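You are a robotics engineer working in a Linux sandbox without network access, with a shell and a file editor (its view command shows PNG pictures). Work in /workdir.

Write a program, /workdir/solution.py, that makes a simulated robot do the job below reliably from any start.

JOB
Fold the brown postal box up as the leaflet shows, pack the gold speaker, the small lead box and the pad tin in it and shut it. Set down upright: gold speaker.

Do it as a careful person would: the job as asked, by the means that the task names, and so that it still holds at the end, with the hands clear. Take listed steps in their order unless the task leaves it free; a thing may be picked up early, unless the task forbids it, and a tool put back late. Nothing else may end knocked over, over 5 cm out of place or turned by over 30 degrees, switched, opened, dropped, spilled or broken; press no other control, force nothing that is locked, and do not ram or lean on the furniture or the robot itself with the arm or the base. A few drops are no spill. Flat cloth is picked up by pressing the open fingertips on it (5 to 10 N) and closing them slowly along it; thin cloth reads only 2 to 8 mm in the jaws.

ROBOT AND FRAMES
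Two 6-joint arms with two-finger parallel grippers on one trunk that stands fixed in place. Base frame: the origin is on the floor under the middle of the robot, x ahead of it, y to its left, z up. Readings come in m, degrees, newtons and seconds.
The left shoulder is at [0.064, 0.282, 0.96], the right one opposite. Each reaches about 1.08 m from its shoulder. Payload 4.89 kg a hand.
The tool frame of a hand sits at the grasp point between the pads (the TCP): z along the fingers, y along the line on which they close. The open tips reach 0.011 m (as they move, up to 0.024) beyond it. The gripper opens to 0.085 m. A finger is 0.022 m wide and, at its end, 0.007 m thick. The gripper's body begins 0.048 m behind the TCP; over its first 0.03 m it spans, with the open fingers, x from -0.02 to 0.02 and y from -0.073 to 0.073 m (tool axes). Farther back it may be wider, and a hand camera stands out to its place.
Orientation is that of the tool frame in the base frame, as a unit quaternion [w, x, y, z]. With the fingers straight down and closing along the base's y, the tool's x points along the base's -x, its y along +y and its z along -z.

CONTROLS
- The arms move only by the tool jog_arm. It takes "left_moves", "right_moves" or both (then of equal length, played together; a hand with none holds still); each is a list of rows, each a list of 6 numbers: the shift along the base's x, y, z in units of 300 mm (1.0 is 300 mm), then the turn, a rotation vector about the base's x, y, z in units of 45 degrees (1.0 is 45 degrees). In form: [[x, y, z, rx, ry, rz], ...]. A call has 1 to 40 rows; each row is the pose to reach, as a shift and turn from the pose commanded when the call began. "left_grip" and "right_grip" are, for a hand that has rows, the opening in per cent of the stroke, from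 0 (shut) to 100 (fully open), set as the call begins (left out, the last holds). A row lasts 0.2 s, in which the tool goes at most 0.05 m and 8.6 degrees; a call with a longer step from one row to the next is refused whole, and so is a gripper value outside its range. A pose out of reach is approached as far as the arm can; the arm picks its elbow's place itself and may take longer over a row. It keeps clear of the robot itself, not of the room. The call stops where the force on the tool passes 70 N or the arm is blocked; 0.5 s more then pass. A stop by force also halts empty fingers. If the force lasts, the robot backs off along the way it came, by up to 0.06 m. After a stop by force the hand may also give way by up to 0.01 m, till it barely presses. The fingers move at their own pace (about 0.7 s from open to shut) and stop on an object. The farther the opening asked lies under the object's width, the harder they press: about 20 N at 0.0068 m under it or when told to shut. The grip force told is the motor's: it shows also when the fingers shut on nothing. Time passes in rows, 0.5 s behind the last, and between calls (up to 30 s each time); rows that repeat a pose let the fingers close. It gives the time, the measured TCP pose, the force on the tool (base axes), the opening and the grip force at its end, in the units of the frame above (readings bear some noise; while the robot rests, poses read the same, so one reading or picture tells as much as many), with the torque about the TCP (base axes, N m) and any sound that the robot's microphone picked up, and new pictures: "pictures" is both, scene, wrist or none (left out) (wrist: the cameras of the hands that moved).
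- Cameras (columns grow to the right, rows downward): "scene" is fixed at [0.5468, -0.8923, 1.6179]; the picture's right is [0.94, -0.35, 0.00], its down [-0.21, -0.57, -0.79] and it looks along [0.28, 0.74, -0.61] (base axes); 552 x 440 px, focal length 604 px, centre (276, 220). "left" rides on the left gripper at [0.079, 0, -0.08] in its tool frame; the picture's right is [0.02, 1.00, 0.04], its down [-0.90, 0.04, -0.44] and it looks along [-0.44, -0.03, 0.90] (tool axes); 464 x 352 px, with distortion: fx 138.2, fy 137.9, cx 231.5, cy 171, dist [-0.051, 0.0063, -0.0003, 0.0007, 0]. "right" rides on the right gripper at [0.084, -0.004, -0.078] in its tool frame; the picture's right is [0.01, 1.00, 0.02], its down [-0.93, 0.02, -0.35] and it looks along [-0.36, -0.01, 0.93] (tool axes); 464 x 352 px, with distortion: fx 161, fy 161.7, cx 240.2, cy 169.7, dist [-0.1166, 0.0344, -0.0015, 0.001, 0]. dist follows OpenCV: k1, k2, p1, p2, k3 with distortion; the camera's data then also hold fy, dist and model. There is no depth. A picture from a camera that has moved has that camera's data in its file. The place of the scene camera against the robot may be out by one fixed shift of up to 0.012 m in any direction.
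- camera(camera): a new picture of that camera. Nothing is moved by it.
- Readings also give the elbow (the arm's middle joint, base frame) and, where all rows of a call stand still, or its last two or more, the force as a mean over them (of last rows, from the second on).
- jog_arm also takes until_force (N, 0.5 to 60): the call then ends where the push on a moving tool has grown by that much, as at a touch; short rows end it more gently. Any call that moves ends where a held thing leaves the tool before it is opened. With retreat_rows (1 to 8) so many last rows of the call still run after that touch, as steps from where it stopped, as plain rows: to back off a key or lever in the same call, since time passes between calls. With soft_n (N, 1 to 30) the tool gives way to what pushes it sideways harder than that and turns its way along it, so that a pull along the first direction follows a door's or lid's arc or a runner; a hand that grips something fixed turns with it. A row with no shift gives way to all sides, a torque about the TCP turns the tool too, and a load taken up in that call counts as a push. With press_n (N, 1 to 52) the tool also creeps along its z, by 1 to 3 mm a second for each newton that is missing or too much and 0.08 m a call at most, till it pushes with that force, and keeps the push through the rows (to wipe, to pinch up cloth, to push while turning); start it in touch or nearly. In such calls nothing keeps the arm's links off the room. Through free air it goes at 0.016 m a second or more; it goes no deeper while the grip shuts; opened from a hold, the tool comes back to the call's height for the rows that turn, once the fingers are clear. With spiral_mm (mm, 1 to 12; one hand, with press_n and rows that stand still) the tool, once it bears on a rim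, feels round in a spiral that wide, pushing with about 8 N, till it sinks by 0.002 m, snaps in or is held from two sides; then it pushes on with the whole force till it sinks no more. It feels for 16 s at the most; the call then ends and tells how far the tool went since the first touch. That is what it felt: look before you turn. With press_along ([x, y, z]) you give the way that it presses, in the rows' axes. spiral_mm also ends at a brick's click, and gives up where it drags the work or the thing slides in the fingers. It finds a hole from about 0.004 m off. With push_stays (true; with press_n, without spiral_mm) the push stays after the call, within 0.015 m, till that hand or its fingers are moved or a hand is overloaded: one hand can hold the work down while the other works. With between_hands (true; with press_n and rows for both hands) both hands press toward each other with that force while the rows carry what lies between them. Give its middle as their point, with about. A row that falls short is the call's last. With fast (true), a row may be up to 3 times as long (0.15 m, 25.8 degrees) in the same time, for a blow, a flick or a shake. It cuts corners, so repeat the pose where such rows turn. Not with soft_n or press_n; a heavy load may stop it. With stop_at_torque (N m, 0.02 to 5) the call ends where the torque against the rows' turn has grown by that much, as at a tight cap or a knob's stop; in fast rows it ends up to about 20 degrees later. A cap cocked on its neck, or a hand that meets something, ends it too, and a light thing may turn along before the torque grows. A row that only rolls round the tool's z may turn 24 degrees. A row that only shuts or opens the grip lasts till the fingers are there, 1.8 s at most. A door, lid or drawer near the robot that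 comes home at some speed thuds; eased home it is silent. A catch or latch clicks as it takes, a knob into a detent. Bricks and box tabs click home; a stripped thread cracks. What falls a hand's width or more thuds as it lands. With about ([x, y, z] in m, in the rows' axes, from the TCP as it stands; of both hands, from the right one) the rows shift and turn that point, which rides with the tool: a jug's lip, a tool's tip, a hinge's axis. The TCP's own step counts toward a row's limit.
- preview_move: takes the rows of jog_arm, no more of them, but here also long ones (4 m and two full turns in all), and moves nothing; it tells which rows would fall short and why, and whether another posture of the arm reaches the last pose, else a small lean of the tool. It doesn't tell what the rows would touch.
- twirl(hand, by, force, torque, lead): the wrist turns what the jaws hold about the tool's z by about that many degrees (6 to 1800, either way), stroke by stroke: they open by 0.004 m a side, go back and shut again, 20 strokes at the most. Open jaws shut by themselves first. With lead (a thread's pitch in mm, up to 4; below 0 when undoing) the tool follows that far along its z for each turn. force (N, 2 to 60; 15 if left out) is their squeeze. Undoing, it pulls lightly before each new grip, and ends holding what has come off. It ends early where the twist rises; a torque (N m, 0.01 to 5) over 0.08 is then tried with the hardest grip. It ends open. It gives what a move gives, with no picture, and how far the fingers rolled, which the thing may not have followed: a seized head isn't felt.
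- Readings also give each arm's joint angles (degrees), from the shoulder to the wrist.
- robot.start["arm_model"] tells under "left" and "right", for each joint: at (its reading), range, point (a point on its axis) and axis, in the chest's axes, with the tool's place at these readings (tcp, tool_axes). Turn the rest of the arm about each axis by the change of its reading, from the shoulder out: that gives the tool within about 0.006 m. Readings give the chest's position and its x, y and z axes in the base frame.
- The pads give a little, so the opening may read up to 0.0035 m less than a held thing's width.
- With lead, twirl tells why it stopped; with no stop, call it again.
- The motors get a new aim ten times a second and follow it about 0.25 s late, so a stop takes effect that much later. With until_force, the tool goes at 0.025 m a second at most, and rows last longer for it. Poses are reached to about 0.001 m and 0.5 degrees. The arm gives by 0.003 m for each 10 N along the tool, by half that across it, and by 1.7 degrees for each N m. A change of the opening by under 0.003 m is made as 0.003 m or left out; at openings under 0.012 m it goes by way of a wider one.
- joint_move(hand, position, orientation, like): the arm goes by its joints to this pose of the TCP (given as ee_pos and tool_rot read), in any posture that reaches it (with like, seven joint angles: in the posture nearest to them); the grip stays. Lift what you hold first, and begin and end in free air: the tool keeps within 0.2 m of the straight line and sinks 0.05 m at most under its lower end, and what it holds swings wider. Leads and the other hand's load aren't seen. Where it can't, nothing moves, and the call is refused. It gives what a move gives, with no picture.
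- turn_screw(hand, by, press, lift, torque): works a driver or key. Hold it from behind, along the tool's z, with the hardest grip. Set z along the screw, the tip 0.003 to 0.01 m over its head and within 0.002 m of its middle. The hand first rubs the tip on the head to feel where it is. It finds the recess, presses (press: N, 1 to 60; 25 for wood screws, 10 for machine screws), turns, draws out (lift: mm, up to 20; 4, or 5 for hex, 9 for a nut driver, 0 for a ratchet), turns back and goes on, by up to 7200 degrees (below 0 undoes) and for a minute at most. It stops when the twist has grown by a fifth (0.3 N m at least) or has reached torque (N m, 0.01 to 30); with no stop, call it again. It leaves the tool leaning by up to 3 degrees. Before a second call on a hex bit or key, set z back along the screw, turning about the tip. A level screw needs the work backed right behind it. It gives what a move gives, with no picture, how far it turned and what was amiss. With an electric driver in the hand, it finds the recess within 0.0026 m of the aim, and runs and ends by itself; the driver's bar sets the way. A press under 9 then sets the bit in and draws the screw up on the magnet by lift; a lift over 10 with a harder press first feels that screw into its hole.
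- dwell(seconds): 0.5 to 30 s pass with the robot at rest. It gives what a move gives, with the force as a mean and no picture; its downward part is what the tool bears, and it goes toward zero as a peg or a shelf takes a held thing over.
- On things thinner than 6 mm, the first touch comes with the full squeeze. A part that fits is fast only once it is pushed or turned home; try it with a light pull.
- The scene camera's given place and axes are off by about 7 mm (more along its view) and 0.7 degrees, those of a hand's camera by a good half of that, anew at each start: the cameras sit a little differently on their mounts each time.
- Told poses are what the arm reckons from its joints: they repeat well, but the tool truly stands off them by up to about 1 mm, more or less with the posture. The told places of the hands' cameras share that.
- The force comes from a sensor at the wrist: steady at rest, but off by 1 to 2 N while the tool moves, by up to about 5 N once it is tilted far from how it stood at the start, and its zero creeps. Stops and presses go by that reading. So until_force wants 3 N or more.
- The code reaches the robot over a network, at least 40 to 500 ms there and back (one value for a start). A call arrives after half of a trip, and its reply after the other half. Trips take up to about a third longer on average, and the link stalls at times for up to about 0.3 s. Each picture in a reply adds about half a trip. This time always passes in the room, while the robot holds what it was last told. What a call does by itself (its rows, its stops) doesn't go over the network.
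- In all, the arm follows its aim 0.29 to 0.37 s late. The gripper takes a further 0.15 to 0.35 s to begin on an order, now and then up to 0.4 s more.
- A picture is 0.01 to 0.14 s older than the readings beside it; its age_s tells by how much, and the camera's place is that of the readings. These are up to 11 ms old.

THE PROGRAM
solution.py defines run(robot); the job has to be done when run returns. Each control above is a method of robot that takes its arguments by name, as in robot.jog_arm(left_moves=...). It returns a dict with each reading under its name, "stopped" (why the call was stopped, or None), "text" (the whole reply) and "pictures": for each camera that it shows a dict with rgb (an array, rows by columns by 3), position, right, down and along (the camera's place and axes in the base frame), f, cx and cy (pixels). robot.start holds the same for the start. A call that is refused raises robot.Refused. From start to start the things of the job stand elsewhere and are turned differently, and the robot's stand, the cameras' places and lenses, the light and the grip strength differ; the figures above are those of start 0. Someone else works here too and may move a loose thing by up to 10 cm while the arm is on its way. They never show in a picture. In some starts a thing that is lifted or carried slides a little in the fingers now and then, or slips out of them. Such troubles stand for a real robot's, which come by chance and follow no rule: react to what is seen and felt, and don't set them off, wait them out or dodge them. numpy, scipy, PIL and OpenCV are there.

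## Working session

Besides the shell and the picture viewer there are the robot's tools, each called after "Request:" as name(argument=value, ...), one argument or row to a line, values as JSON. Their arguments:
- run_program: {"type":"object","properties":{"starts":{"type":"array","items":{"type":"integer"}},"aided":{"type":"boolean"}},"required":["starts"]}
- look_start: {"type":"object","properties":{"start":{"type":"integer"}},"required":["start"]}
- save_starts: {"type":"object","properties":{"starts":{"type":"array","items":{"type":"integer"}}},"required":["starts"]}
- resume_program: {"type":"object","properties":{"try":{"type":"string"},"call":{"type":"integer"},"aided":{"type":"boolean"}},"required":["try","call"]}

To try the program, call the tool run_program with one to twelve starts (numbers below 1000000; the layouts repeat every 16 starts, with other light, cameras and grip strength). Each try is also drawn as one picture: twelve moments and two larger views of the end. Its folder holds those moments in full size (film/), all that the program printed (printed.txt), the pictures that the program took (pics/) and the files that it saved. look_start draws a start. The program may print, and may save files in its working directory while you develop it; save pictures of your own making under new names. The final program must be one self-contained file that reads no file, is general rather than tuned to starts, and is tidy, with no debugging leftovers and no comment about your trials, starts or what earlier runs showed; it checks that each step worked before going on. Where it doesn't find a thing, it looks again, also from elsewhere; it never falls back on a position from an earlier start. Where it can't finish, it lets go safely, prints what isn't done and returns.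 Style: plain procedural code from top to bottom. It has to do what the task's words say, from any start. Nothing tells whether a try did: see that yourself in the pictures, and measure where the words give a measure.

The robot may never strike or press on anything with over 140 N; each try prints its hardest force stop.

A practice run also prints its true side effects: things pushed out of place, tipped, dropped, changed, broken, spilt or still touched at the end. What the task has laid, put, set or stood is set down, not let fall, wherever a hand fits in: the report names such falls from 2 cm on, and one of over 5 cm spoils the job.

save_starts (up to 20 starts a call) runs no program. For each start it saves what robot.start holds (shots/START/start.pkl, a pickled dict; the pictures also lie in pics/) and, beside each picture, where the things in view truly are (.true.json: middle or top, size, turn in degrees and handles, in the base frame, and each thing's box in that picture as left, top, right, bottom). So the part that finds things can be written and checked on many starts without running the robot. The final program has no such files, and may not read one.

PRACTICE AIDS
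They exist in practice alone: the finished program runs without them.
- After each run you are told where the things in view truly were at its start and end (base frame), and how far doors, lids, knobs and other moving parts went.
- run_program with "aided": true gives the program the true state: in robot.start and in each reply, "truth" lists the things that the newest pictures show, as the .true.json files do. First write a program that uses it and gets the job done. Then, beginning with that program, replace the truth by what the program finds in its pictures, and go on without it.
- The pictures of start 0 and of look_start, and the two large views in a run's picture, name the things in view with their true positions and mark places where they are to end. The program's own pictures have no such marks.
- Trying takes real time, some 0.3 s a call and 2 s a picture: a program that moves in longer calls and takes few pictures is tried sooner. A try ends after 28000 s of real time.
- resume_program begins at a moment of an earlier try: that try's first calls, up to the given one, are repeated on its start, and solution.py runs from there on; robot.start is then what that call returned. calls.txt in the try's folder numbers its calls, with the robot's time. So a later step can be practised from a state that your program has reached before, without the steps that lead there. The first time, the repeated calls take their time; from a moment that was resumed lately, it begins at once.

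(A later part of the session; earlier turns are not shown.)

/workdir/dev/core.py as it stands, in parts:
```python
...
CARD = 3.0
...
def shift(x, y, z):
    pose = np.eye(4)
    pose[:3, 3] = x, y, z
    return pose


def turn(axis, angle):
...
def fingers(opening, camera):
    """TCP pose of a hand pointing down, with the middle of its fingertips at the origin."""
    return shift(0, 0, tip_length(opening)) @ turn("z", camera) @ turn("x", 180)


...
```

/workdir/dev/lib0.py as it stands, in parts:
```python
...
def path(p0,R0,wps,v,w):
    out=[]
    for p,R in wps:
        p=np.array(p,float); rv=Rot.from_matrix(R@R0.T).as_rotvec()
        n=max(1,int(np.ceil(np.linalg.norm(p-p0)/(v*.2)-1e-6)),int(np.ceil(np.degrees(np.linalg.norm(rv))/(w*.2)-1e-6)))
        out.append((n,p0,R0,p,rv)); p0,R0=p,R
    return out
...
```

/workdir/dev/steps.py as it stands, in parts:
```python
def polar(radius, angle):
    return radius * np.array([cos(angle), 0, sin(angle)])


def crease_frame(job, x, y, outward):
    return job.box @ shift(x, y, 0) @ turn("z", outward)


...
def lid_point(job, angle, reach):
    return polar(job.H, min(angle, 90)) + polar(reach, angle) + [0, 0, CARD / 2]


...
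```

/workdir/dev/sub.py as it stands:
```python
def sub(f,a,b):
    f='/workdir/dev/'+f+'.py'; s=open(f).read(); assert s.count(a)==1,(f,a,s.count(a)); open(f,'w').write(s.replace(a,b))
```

```bash
cd /workdir && cat dev/see.py dev/aid.py dev/b.py
```

```text
def make_view(job, hand, picture):
    """The picture with its camera's data, its colours against the table's, and where it shows card (1) or not (-1)."""
    pose = shift(*1000 * np.array(picture["position"]))
    pose[:3, :3] = Rotation.from_matrix(np.transpose([picture["right"], picture["down"], picture["along"]])).as_matrix()
    image = np.float32(picture["rgb"])
    part = image[:2 * len(image) // 3].reshape(-1, 3)
    light = part[:, 1] + part[:, 2]
    colours = image / job.white.setdefault(hand, np.median(part[light >= np.percentile(light, 55)], axis=0))
    card = np.where((warmth(150 * colours) > 0.12) & (colours[..., 0] > 0.2), 1, -1 * (colours.max(-1) > 0.4))
    return SimpleNamespace(hand=hand, pose=pose, image=image, colours=colours, card=np.float32(card),
                           focal=np.array([picture["f"], picture.get("fy", picture["f"])]),
                           centre=np.array([picture["cx"], picture["cy"]]) - 0.5, dist=picture.get("dist", [0] * 5))


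def transform(pose, points):
    return np.asarray(points) @ pose[:3, :3].T + pose[:3, 3]


def project(job, view, points):
    """Pixels of points in the base frame; points out of sight land far outside the picture."""
    mount = job.mount[view.hand]
    local = (transform(np.linalg.inv(view.pose), points) - mount[:3]) @ Rotation.from_rotvec(mount[3:], degrees=True).as_matrix()
    x, y = np.moveaxis(local[..., :2] / np.maximum(local[..., 2:], 1), -1, 0).clip(-9, 9)
    k1, k2, p1, p2, k3 = view.dist
    square = x * x + y * y
    gain = 1 + square * (k1 + square * (k2 + square * k3))
    bent = np.stack([x * gain + 2 * p1 * x * y + p2 * (square + 2 * x * x),
                     y * gain + 2 * p2 * x * y + p1 * (square + 2 * y * y)], -1)
    return np.where(((square < 5) & (local[..., 2] > 10))[..., None], bent * view.focal + view.centre, -999)


def sample(image, pixels):
    return cv2.remap(image, np.float32(pixels), None, cv2.INTER_LINEAR)


def warmth(colours):
    return (colours[..., 0] - colours[..., 2]) / (colours[..., 0] + colours[..., 2] + 20)


def panels(job):
    """Frame and outline of each panel of the box as it is folded now."""
    L, W, H, lid, flap = job.L, job.W, job.H, job.lid, job.flap

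    def strip(length, half, taper=0):
        return [(0, -half), (length, taper - half), (length, half - taper), (0, half)]
    plan = [("front", "floor", 0, -W / 2, -90, strip(H, L / 2)),
            ("top", "front", H, 0, 0, strip(6.6, L / 2 - 4)),
            ("inner", "top", 6.6, 0, 0, strip(H - 1.5, L / 2 - 4)),
            ("back", "floor", 0, W / 2, 90, strip(H, L / 2)),
            ("lid", "back", H, 0, 0, strip(lid, L / 2 - 5)),
            ("flap", "lid", lid, 0, 0, strip(flap, L / 2 - 10, 11))]
    for side in -1, 1:
        curve = [(0, .05), (.3, .105), (.6, .24), (.82, .39), (1, .55), (1, .78), (0, .95)]
        plan += [(("side", side), "floor", side * L / 2, 0, 90 - 90 * side, strip(H, W / 2 - 3.5)),
                 (("tab", side), "inner", H - 1.5, side * 0.285 * L, 0, strip(3, 0.095 * L)),
                 (("wing", side), "lid", 0, side * (5 - L / 2), -90 * side, [(a * flap, side * b * lid) for a, b in curve])]
        for end, ear in (-1, 0.31 * L), (1, 60.5):
            shape = [(0, 2.5), (ear, 2.5), (ear, H - 11), (0.68 * ear, H - 2), (0, H - 2)]
            plan.append((("ear", side, end), ("side", side), 0, side * end * (W / 2 - 3.5), 90 * side * end,
                         [(a, -side * end * b) for a, b in shape]))
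    floor = job.box @ shift(0, W / 2, CARD / 2) @ turn("x", -job.folds.get("tipped", 0)) @ shift(0, -W / 2, 0)
    found = {"floor": (floor, np.array(strip(L, W / 2)) - [L / 2, 0])}
    for name, parent, x, y, outward, outline in plan:
        angle = max(job.folds.get(name, 0), -0.4 * job.folds.get(parent, 0))
        found[name] = found[parent][0] @ shift(x, y, 0) @ turn("z", outward) @ turn("y", -angle), np.array(outline)
    return found


def faces(job):
    return [transform(frame, np.c_[outline, np.full(len(outline), level)])
            for frame, outline in panels(job).values() for level in (-CARD / 2, CARD / 2)]


def borders(polygons, count=12):
    """Points along the edges of each polygon."""
    parts = np.arange(count)[:, None] / count
    return [(p[:, None] + (np.roll(p, -1, 0) - p)[:, None] * parts).reshape(-1, 3) for p in polygons]


def silhouette(job, view, polygons, zoom=1):
    mask = np.zeros(np.multiply(view.image.shape[:2], zoom), np.uint8)
    for border in borders(polygons):
        pixels = project(job, view, border)
        pixels = pixels[pixels[:, 0] != -999]
        if len(pixels) > 2:
            cv2.fillPoly(mask, [np.int32(16 * zoom * pixels)], 1, shift=4)
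    return mask


def match_edges(job, view, reach):
    """Pairs points on the outline of the modelled box with the card's edge within reach (mm) of them."""
    polygons = faces(job)
    points = np.vstack(borders(polygons))
    pixels = project(job, view, points)
    along = np.roll(pixels, -1, 0) - pixels
    normal = along[:, ::-1] * [1, -1] / (np.linalg.norm(along, axis=1, keepdims=True) + 1e-9)
    mask = cv2.morphologyEx(silhouette(job, view, polygons, 6), cv2.MORPH_CLOSE, np.ones((19, 19)))
    ahead, behind = (sample(mask, 6 * (pixels + way * normal)[None])[0] for way in (0.25, -0.25))
    normal[ahead > behind] *= -1
    index = np.flatnonzero((ahead != behind) & ((np.arange(len(points)) + 1) % 12 > 2))
    if not len(index):
        return index, pixels[index], normal[index]
    scale = view.focal[0] / np.linalg.norm(job.box[:3, 3] - view.pose[:3, 3])
    steps = np.arange(-int(4 * reach * scale) - 12, int(4 * reach * scale) + 13) / 4
    colours = sample(view.image, pixels[index, None] + normal[index, None] * steps[:, None])
    inside, outside = colours[:, :-20], colours[:, 20:]
    rise = gaussian_filter1d(colours[..., 2], 2.5, order=1)[:, 10:-10]
    rise *= (warmth(inside) - warmth(outside) > 0.08) & (outside[..., 2] > 1.15 * inside[..., 2]) & (inside[..., 0] > 0.25 * outside[..., 0])
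    best = rise[:, 1:-1].argmax(1) + 1
    before, peak, after = (rise[np.arange(len(index)), best + k] for k in (-1, 0, 1))
    good = (np.minimum(before, after) > 0) & (peak >= np.maximum(before, after))
    offset = steps[best + 10] + (after - before) / (8 * (2 * peak - before - after) + 1e-9)
    return index[good], (pixels[index] + normal[index] * offset[:, None])[good], normal[index][good]


def fit_box(job, views, loose=(), height_doubt=0):
    """Fits the box's place and loose creases to the views; with a height_doubt, also its size and the camera mounts."""
    def misfit(change):
        values = start.copy()
        values[free] += change * spread[free]
        job.box = shift(*values[:3]) @ turn("z", values[3])
        set_size(job, *values[4:7])
        job.mount = {"left": values[7:13], "right": values[13:19]}
        job.folds.update(zip(loose, values[19:]))
        points = np.vstack(borders(faces(job)))
        return np.concatenate([((project(job, view, points[index]) - seen) * normal).sum(1)
                               for view, (index, seen, normal) in zip(views, matches)])
    start = np.r_[job.box[:3, 3], heading(job.box), job.L, job.W, job.H, job.mount["left"], job.mount["right"],
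                  [job.folds.get(name, 0) for name in loose]]
    spread = np.r_[15, 15, height_doubt, 5, (height_doubt > 0) * np.array([15, 15, 5] + [3, 3, 4, .4, .4, .4] * 2), [12] * len(loose)]
    free = spread > 0
    change = np.zeros(free.sum())
    for reach in 24, 12, 6, 4, 3:
        matches = [match_edges(job, view, reach) for view in views]
        errors = misfit(change)
        slopes = np.transpose([(misfit(change + step) - errors) / 0.01 for step in 0.01 * np.eye(len(change))])
        origin = errors - slopes @ change
        for tolerance in np.geomspace(reach / 3, 0.7, 5):
            weighted = slopes.T / (1 + (errors / tolerance) ** 2)
            change = np.linalg.solve(weighted @ slopes + np.eye(len(change)), -weighted @ origin)
            errors = origin + slopes @ change
        errors = misfit(change)
    return np.sum(np.abs(errors) < 1)


def photograph(job, hand):
    return make_view(job, hand, job.robot.camera(camera=hand)["pictures"][hand])


def table_cells(height):
    x, y = np.mgrid[0:1300:CELL, -600:900:CELL]
    return np.dstack([x, y, np.full(x.shape, height)])


def read_map(cells, points):
    return map_coordinates(cells, np.moveaxis((points - table_cells(0)[0, 0])[..., :2] / CELL, -1, 0), order=1)


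def search_box(job, views, turns, span):
    """Moves the model, by span at most, to where it best covers the card seen; tells whether it found such a place."""
    cells = table_cells(job.box[2, 3])
    evidence = [sample(view.card, project(job, view, cells)) for view in views]
    start, found = job.box, []
    for angle in turns:
        job.box = start @ turn("z", angle)
        polygons = [p - start[:3, 3] for p in faces(job)]
        score = -9.0 * (np.linalg.norm(cells - start[:3, 3], axis=-1) > span)
        for view, seen in zip(views, evidence):
            eye = (view.pose - start)[:3, 3]
            shape = footprint([eye + (p - eye) * eye[2] / np.maximum(eye[2] - p[:, 2:], 50) for p in polygons])
            score += overlap(seen, 1.5 * shape - 0.5 * cv2.dilate(shape, np.ones((7, 7)))) / shape.sum() / len(views)
        best = np.unravel_index(score.argmax(), score.shape)
        found.append((score[best], shift(*cells[best] - start[:3, 3]) @ job.box))
    score, job.box = max(found + [(0.2, start)], key=lambda entry: entry[0])
    job.score = score
    return job.box is not start


def footprint(polygons):
    shape = np.zeros((241, 241), np.float32)
    for polygon in polygons:
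        cv2.fillPoly(shape, [np.int32(16 * (polygon[:, 1::-1] / CELL + 120))], 1, shift=4)
    return shape


def overlap(cells, shape):
    return cv2.filter2D(np.float32(cells), -1, shape, borderType=cv2.BORDER_CONSTANT)


def map_table(job, views):
    """Finds how far each cell lies behind the table's front edge, and how far from other things."""
    cells = table_cells(job.box[2, 3])
    own = np.zeros(cells.shape[:2], np.float32)
    for polygon in faces(job):
        cv2.fillPoly(own, [np.int32((polygon - cells[0, 0])[:, 1::-1] / CELL + 0.5)], 1)
    near_own = cv2.dilate(own, np.ones((7, 7))) > 0
    plain, marked, step = (np.zeros(own.shape) for _ in range(3))
    for view in views:
        local = transform(np.linalg.inv(view.pose), cells)
        pixels = project(job, view, cells)
        colours = sample(cv2.GaussianBlur(view.colours, (0, 0), 0.7), pixels)
        light = np.log(colours.mean(-1) + 0.1)
        hidden = (colours.max(-1) == 0) | ((local[..., 1] > 0) & (colours.max(-1) < 0.4) & (warmth(150 * colours) < 0.1))
        visible = (cv2.dilate(np.uint8(hidden), np.ones((11, 11))) == 0) & (local[..., 1] < 0.4 * local[..., 2])
        ahead, across = np.gradient(light)
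        busy = ((np.hypot(ahead, across) > 0.035) | (warmth(150 * colours) > 0.1)) & ~near_own | (warmth(150 * colours) < -0.15)
        plain += visible & ~busy
        marked += visible & busy
        step += np.clip(ahead, -0.08, 0.08) * (visible & ~near_own & (cells[..., 0] > 175))
    lines = []
    for angle in np.arange(-15, 15.5, 0.5):
        depth = cells @ [cos(angle), sin(angle), 0]
        votes, bounds = np.histogram(depth, np.arange(100 + CELL / 2, job.box[:3, 3] @ [cos(angle), sin(angle), 0], CELL), weights=step)
        lines.append((votes.max(), angle, bounds[votes.argmax()] + CELL / 2))
    _, angle, edge = max(lines)
    job.depth = cells @ [cos(angle), sin(angle), 0] - edge
    taken = np.uint8((marked > 0) & (marked >= plain) & (job.depth > 25))
    _, labels, stats, _ = cv2.connectedComponentsWithStats(taken)
    taken[stats[labels, cv2.CC_STAT_AREA] < 12] = 0
    taken = cv2.morphologyEx(taken, cv2.MORPH_CLOSE, cv2.getStructuringElement(cv2.MORPH_ELLIPSE, (15, 15)))
    job.clearance = CELL * cv2.distanceTransform(1 - taken, cv2.DIST_L2, 5)


def top_patterns(name, colours, x, y):
    """Pairs of a colour's share in each cell and the weights with which it belongs on the top of an item."""
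    red, green, blue = np.moveaxis(colours, -1, 0)
    tint = warmth(150 * colours)

    def weights(distance, surround):
        inside = np.clip(0.5 - distance / 3, 0, 1)
        around = np.clip(3 - distance / 3, 0, 1) - inside
        return inside / inside.sum() - surround * around / around.sum()
    if name == "gold speaker":
        gold = np.clip((red - blue - 0.15) / 0.25, 0, 1) * (tint > 0.38) * (green > 0.56 * red)
        return [(gold, weights(np.hypot(x, y) - 24, 0.6))]
    if name == "pad tin":
        label = (green > 1.08 * red) & (green > 1.12 * blue) & (green > 0.35)
        return [(label, weights(np.hypot(x, y) - 18.5, 0.8))]
    orange = (green < 0.8 * red) & (red - green > 0.9 * (green - blue)) & (red > 0.5)
    white = np.clip((colours.min(-1) - 0.4) / 0.6, 0, 1)
    return [(orange, weights(np.maximum(abs(x) - 18, abs(y + 14.5) - 8.5), 0.7)),
            (white, weights(np.maximum(abs(x) - 18, abs(y - 8.5) - 14.5), 0.3))]


def spot_item(job, view, name, near, span):
    """Pose of the foot of an item that stands within span of a place, or None if the view doesn't show it."""
    cell = span / 70
    x, y = np.mgrid[-70:71, -70:71] * cell
    cells = np.dstack([x + near[0], y + near[1], np.full(x.shape, job.box[2, 3] + 4 + ITEMS[name].height)])
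    colours = sample(view.colours, project(job, view, cells))
    x, y = np.mgrid[-int(40 / cell):int(40 / cell) + 1, -int(40 / cell):int(40 / cell) + 1] * cell
    found = []
    for angle in [0] if ITEMS[name].round else range(0, 360, 3):
        patterns = top_patterns(name, colours, x * cos(angle) + y * sin(angle), y * cos(angle) - x * sin(angle))
        score = np.prod([overlap(share, weights).clip(0) for share, weights in patterns], axis=0) ** (1 / len(patterns))
        best = np.unravel_index(score.argmax(), score.shape)
        found.append((score[best], shift(*cells[best][:2], job.box[2, 3] + 4) @ turn("z", angle)))
    score, pose = max(found, key=lambda entry: entry[0])
    job.debug = score
    return pose if score > 0.42 else None


def set_size(job, length, width, height):
    job.L, job.W, job.H = length, width, height
    job.lid, job.flap = width - 9.8, height - 7.5


def read_fold(job, view, name, expected):
    """The angle of a crease at which the modelled box best covers the card in the view."""
    scores = {}
    for angle in range(0, 130, 5):
        job.folds[name] = angle
        scores[angle] = coverage(job, [view]) - 2 * abs(angle - expected)
    job.folds[name] = max(scores, key=scores.get)
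    return job.folds[name]


def apart(a, b):
    """The farthest that a point near the box lies from itself in these two poses."""
    return np.linalg.norm((a - b)[:2, 3]) + 100 * np.linalg.norm((a - b)[:2, 0])


def locate(job, views):
    """Fits the box anew, where it was or where else it covers the card seen better, and tells how far it has moved."""
    before, found = job.box, []
    postures = [dict(job.folds, tipped=angle) for angle in (0, job.folds["back"])] if "tipped" in job.folds else [job.folds]
    for folds, elsewhere in product(postures, (False, True)):
        job.box, job.folds = before, dict(folds)
        if not elsewhere or search_box(job, views, range(-45, 46, 3), 150) and apart(before, job.box) > 10:
            fit_box(job, views, list(folds))
            found.append((coverage(job, views) - 100 * elsewhere, job.box, job.folds))
    score, job.box, job.folds = max(found, key=lambda entry: entry[0])
    return apart(before, job.box) if score > 2000 else np.inf


def coverage(job, views):
    """By how many pixels the modelled box covers more card than other things."""
    return sum(np.sum(silhouette(job, view, faces(job)) * (view.card - 0.2)) for view in views)


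# ---- dev harness ----
import sys as _sys
_H = [61, 63, 59.5, 58.5, 64.5, 63.5, 59.5, 62.5, 60, 58.5, 59, 58, 59.5, 61, 59, 63.5]
_SHORT = {'front wall': 'f', 'wall top': 't', 'inner wall': 'i', 'back wall': 'b', 'lid': 'l', 'left side': 'ns', 'right side': 'rs', 'left front ear': 'nfe', 'left back ear': 'nbe',
          'right front ear': 'rfe', 'right back ear': 'rbe', 'left lid wing': 'nw', 'right lid wing': 'rw'}
def log(*a):
    with open('log.txt', 'a') as f: f.write(' '.join(str(x) for x in a) + '\n')
class Spy:
    def __init__(s, robot):
        s.r = robot; s.start = robot.start; s.Refused = robot.Refused; s.n = 0; s.T = {}; s.note(robot.start); s.job = None
    def note(s, r):
        t = r.get('truth') or []
        d = {x['name'].replace('brown postal box', '').strip() or 'box': x for x in t}
        s.T.update(d); return d
    def __getattr__(s, name):
        def call(**k):
            f = _sys._getframe(1); names = []
            while f and f.f_code.co_name != 'run': names.append(f.f_code.co_name); f = f.f_back
            names = [n for n in names if n not in ('move', 'move_hands', 'jog')]
            try: r = getattr(s.r, name)(**k)
            except s.Refused as e:
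                log('REFUSED', name, names[:2], e); raise
            s.n += 1; out = [s.n, (names or ['run'])[0], r.get('time_s')]
            if name != 'camera' and 'left_ee_pos' in r:
                for h in HANDS:
                    F = np.round(r[h + '_wrist_force']).astype(int).tolist()
                    if h + '_moves' in k or np.abs(F).max() > 2:
                        e = 1000 * np.array(r[h + '_ee_pos']) - s.job.aim[h][:3, 3] if s.job else np.zeros(3)
                        out += [h[0].upper() if h + '_moves' in k else h[0], str(F).replace(' ', '') if np.abs(F).max() > 1 else '', 'e' + str(np.round(e).astype(int).tolist()).replace(' ', '') if np.abs(e).max() > 1.5 and h + '_moves' in k else '', f"o{r[h + '_opening'] * 1000:.1f}" + (f"g{r[h + '_grip_force']:.0f}" if r[h + '_grip_force'] > 1 and r[h + '_opening'] > .001 else '') if h + '_grip' in k else '']
                out += [l[:160] for l in r['text'].split('\n') if l.strip() and not l.startswith(('left_', 'right_', 'chest', 'time_s', 'left joints', 'right joints', 'stops so far'))]
            if r.get('pictures'):
                d = s.note(r); b = d.get('box')
                if b: out += ['box', _err(s.job), b['tilt']]
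                out += [f"{_SHORT.get(n, n)}{v['now']:.0f}" for n, v in d.items() if abs(v.get('now', 0)) > 1.5]
            log(*[o for o in out if o != '']); return r
        return call
def peek(job, cam='left'):
    return job.robot.camera(camera=cam)
def _err(job):
    b = job.robot.T.get('box')
    if not b or not hasattr(job, 'box'): return '[]'
    return '[%.0f,%.0f,%.0f,%.1f]' % (*(job.box[:3, 3] + [0, 0, 1.5] - 1000 * np.array(b['centre'])), heading(job.box) - b['yaw'])
def _wrap(name, show):
    f = globals()[name]
    def g(job, *a, **k):
        r = f(job, *a, **k); log('#', name, show(job, r, *a)); return r
    globals()[name] = g
def _item(job, r, view, name, *a):
    t = job.robot.T.get(name)
    if r is None or t is None: return f'{name} {r if r is None else r[:3, 3].round()}'
    return f"{name} {(r[:2, 3] - 1000 * np.array(t['centre'][:2])).round()} {(heading(r) - t['yaw'] + 180) % 360 - 180:.0f}"
_wrap('fit_box', lambda job, r, *a: f'{r} {_err(job)} ' + (f'{job.L:.1f} {job.W:.1f} {job.H:.1f}' if len(a[0]) > 3 else ','.join('%.0f' % job.folds[v] for v in (a[1] if len(a) > 1 else []))))
_wrap('search_box', lambda job, r, *a: f'{job.score:.2f}')
_wrap('locate', lambda job, r, *a: f'{r:.0f}')
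_wrap('read_fold', lambda job, r, *a: f'{a[1]} {r}')
_wrap('spot_item', _item)
def dev_steps(job, steps):
    import pickle, base64
    job.robot = Spy(job.robot); job.robot.job = job; first = 0
    if _STATE:
        first, job.robot.n, state = pickle.loads(base64.b64decode(_STATE)); vars(job).update(state)
        if 'left_ee_pos' not in job.reply: job.reply = job.robot.dwell(seconds=.5)
    seen = set()
    def wrapped(k, name, f, *a):
        def g(job):
            log('==', k, name, 'call', job.robot.n, 'AGAIN' * (k in seen))
            if k not in seen: pickle.dump((k, job.robot.n, {a: b for a, b in vars(job).items() if a not in ('robot', 'reply')}), open(f'state{k}.pkl', 'wb'))
            seen.add(k)
            return k >= _STOP or f(job, *a)
        return name, g
    return [wrapped(k, *s) for k, s in enumerate(steps)][first:_STOP + 1]
"""b.py [stop] [run step] : dev build"""
import sys,pickle,base64,glob,py_compile
a=sys.argv[1:]; s=''.join(open(f'/workdir/dev/{n}.py').read() for n in ('core','see','steps','flow','main','aid')); st=None
if len(a)>1:
    raw=open(f'/workdir/runs/{a[1]}/state{a[2]}.pkl','rb').read(); k,n,d=pickle.loads(raw); print('resume',a[1],'call',n)
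    import numpy as np,zlib
    st=base64.b64encode(zlib.compress(pickle.dumps((k,n,{**d,'depth':np.int16(d['depth']),'clearance':np.int16(d['clearance'])}))))
s=s.replace('pickle.loads(base64.b64decode(_STATE))',"pickle.loads(__import__('zlib').decompress(base64.b64decode(_STATE)))")
open('/workdir/solution.py','w').write(s+f'_STOP = {a[0] if a else 99}\n_STATE = {st}\n'); py_compile.compile('/workdir/solution.py',doraise=True)
```

```bash
cd /workdir && grep -n "def shut_lid" -A4 old/steps.py; python3 - <<'E'
import sys; sys.path.insert(0,'dev')
from sub import sub
sub('steps',"np.interp(a, [55, 80, 88, 104, 148], [job.lid - 22, 14, 12, 32, lever])) for a in range(25, 149, 3)]","np.interp(a, [37, 46, 90, 148], [job.lid - 22, 28, 30, lever])) for a in range(25, 149, 3)]")
sub('steps',"""    lean = np.interp(angle, [110, 145, 180], [52, 30, 12])
    point = lid_point(job, angle, job.lid) + polar(CARD / 2, angle - 90) - polar(job.lid - reach, max(angle, 90 - lean))
    back = np.interp(angle + lean, [160, 200], [6, -5])
    return crease_frame(job, 0, job.W / 2, 90) @ shift(*point) @ turn("y", lean) @ shift(back, 0, 0) @ fingers(0, 90)
""","""    lean = min(50, 175 - angle)
    point = lid_point(job, angle, job.lid) + polar(CARD / 2, angle - 90) - polar(job.lid - reach, max(angle, 50))
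    return crease_frame(job, 0, job.W / 2, 90) @ shift(*point) @ turn("y", lean) @ shift(11, 0, 0) @ fingers(0, 0)
""")
E
python3 dev/b.py 99 043_start57 11
```

```text
179:def shut_lid(job, bent=110, lever=42):
180-    start = lid_pusher(job, 20, job.lid - 22)
181-    travel(job, "left", shift(*70 * job.box[:3, 1]) @ start, 0, height=200)
182-    path = [lid_pusher(job, a, np.interp(a, [60, 115], [job.lid - 22, lever])) for a in np.linspace(25, 148, 22)]
183-    move(job, "left", [start] + path, speed=100)
resume 043_start57 call 324
```

Request:
resume_program(
  try="043_start57",
  call=324,
  aided=true,
)

```text
start 57: the program ran to its end; ended at 699 s after 22 calls; force stops 0; side effects: none; picture: runs/049_start57/film.png
truly, at the start (base frame, m): brown postal box middle [0.786, 0.165, 0.739], turned -10.0 degrees; gold speaker middle [0.879, -0.179, 0.767], turned -98.0 degrees; brown postal box inside top [0.786, 0.166, 0.741], turned -10.0 degrees; small lead box middle [0.933, -0.116, 0.757], turned -118.0 degrees; pad tin middle [0.983, -0.053, 0.753], turned 111.0 degrees; brown postal box left side middle [0.66, 0.186, 0.739], turned to -0.0 degrees (shut 90.0, open 0.0); brown postal box left front ear middle [0.645, 0.095, 0.739], turned to -0.0 degrees (shut 90.0, open 0.0); brown postal box left back ear middle [0.676, 0.276, 0.739], turned to 0.0 degrees (shut 90.0, open 0.0); spray bottle middle [0.828, -0.432, 0.873], turned -143.0 degrees; brown postal box front wall middle [0.77, 0.071, 0.739], turned to -0.0 degrees (shut 90.0, open 0.0); brown postal box left lid wing middle [0.704, 0.369, 0.739], turned to 0.0 degrees (shut 90.0, open 0.0); brown postal box wall top middle [0.765, 0.039, 0.739], turned to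 0.0 degrees (shut 90.0, open 0.0); brown postal box back wall middle [0.802, 0.258, 0.739], turned to -0.0 degrees (shut 90.0, open 0.0); brown postal box inner wall middle [0.759, 0.007, 0.739], turned to 0.0 degrees (shut 90.0, open 0.0); brown postal box lid middle [0.817, 0.347, 0.739], turned to -0.0 degrees (shut 90.0, open 0.0); order tray middle [0.939, -0.14, 0.744], turned 142.0 degrees
truly, at the end (base frame, m): brown postal box wall top middle [0.726, 0.075, 0.799], turned to 77.5 degrees (shut 90.0, open 0.0); brown postal box lid flap middle [0.726, 0.083, 0.772], turned to 87.4 degrees (shut 90.0, open 0.0); brown postal box front wall middle [0.726, 0.071, 0.769], turned to 89.7 degrees (shut 90.0, open 0.0); brown postal box inner wall middle [0.726, 0.078, 0.77], turned to 101.6 degrees (shut 90.0, open 0.0); brown postal box lid middle [0.726, 0.144, 0.798], turned to 92.4 degrees (shut 90.0, open 0.0); brown postal box right side middle [0.825, 0.137, 0.769], turned to 89.3 degrees (shut 90.0, open 0.0); brown postal box back wall middle [0.726, 0.203, 0.769], turned to 87.9 degrees (shut 90.0, open 0.0); brown postal box left lid wing middle [0.635, 0.141, 0.776], turned to 95.1 degrees (shut 90.0, open 0.0); brown postal box left side middle [0.628, 0.137, 0.769], turned to 89.3 degrees (shut 90.0, open 0.0); order tray middle [0.939, -0.14, 0.744], turned 141.0 degrees
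truly, parts that move: brown postal box left side turns from 90 (shut) to 0 (open) degrees: -0 at the start, -0 to 89.3 on the way, 89.3 at the end; brown postal box left front ear turns from 90 (shut) to 0 (open) degrees: -0 at the start, -0 to 90.6 on the way, 89.6 at the end; brown postal box left back ear turns from 90 (shut) to 0 (open) degrees: 0 at the start, 0 to 90 on the way, 89.8 at the end; brown postal box front wall turns from 90 (shut) to 0 (open) degrees: -0 at the start, -0 to 90.3 on the way, 89.7 at the end; brown postal box left lid wing turns from 90 (shut) to 0 (open) degrees: 0 at the start, 0 to 95.9 on the way, 95.1 at the end; brown postal box wall top turns from 90 (shut) to 0 (open) degrees: 0 at the start, 0 to 81.5 on the way, 77.5 at the end; brown postal box back wall turns from 90 (shut) to 0 (open) degrees: -0 at the start, -0 to 90.4 on the way, 87.9 at the end; brown postal box inner wall turns from 90 (shut) to 0 (open) degrees: 0 at the start, 0 to 101.9 on the way, 101.6 at the end
```

```bash
cd /workdir && python3 dev/l.py 049 | cut -c1-220; python3 dev/b.py 99 043_start48 11
```

```text
##### 049_start57
== 11 shut the lid call 324
327 press 659.1 R [-5,-1,15] e[1,0,6] > [-0,-0,-1,0.4] nfe90 t81 f90 i98 ns89 nbe81 flap51 rs89 b22 rbe81 nw96 #F 205 [-1,2,-1,0.0] 90,86,92,71,84,89,87,91,90,52,22,19,95,98 #S 0.76 #d3
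332 shut_lid 674.6 L; L [1,0,3] e[0,1,2]; R; R [-2,-4,1] > [-1,2,-1,0.0] flap107 l61 t77 b87 i102 nbe89 rbe89 rw96; L [1,4,4] e[0,1,3] R [-2,-4,10] e[1,-1,3]; R e[0,0,-2] > l78 flap97; L [2,-1,4] e[0,-1,3] > l92 flap88; 
343 stand_back 695.7 L R; L o84.9 R o84.9 #R lid 90 #R back 95
resume 043_start48 call 390
```

View /workdir/runs/049_start57/film.png

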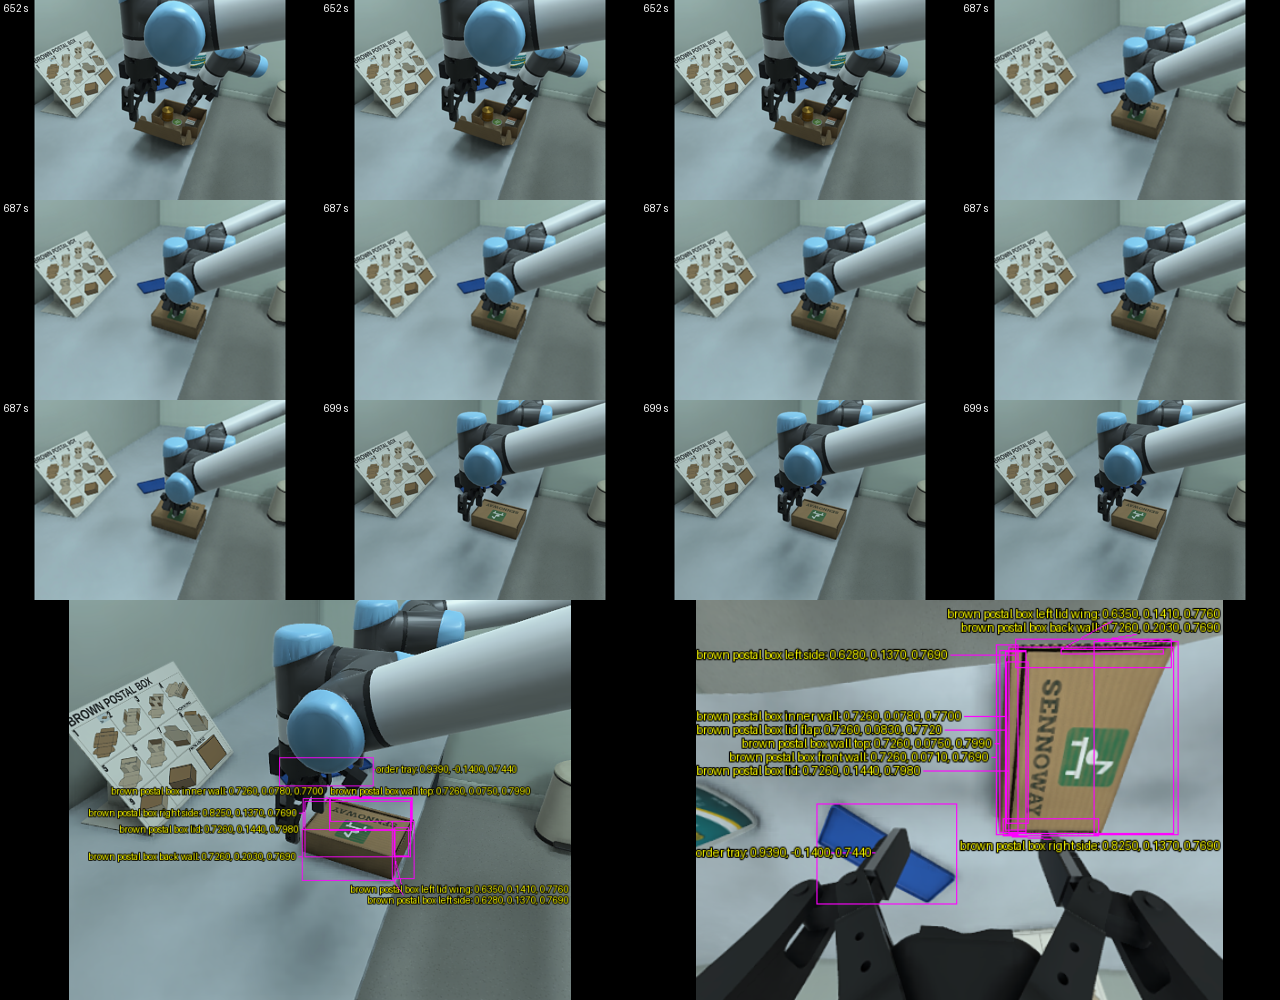

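```bash
cd /workdir; python3 dev/b.py && python3 dev/lint.py; cat dev/o.sh
```

```text
unused: ['run', '_wrap', '_item']
shadows tip_length ['opening']
shadows fingers ['opening']
shadows top_patterns ['distance']
unused local _item {'view'}
for d in /workdir/runs/$1_start*; do echo -n "${d##*start}: "; grep -E "^# locate|^== |stopped in.*limit|blocked|short by|thud|crack" $d/log.txt | sed -E 's/# locate /d/; s/== ([0-9]+) .* call ([0-9]+) ?(A?).*/[\1\3@\2]/; s/^([0-9]+) ([a-z_]+) .*limit at ([0-9]+) N.*/STOP\3(\2@\1)/; s/^([0-9]+) ([a-z_]+) .*short by ([0-9.]+) m.*/SHORT\3(\2@\1)/; s/^([0-9]+) ([a-z_]+) .*(thud|crack|blocked).*/\3(\2@\1)/' | tr '\n' ' '; echo; done
```

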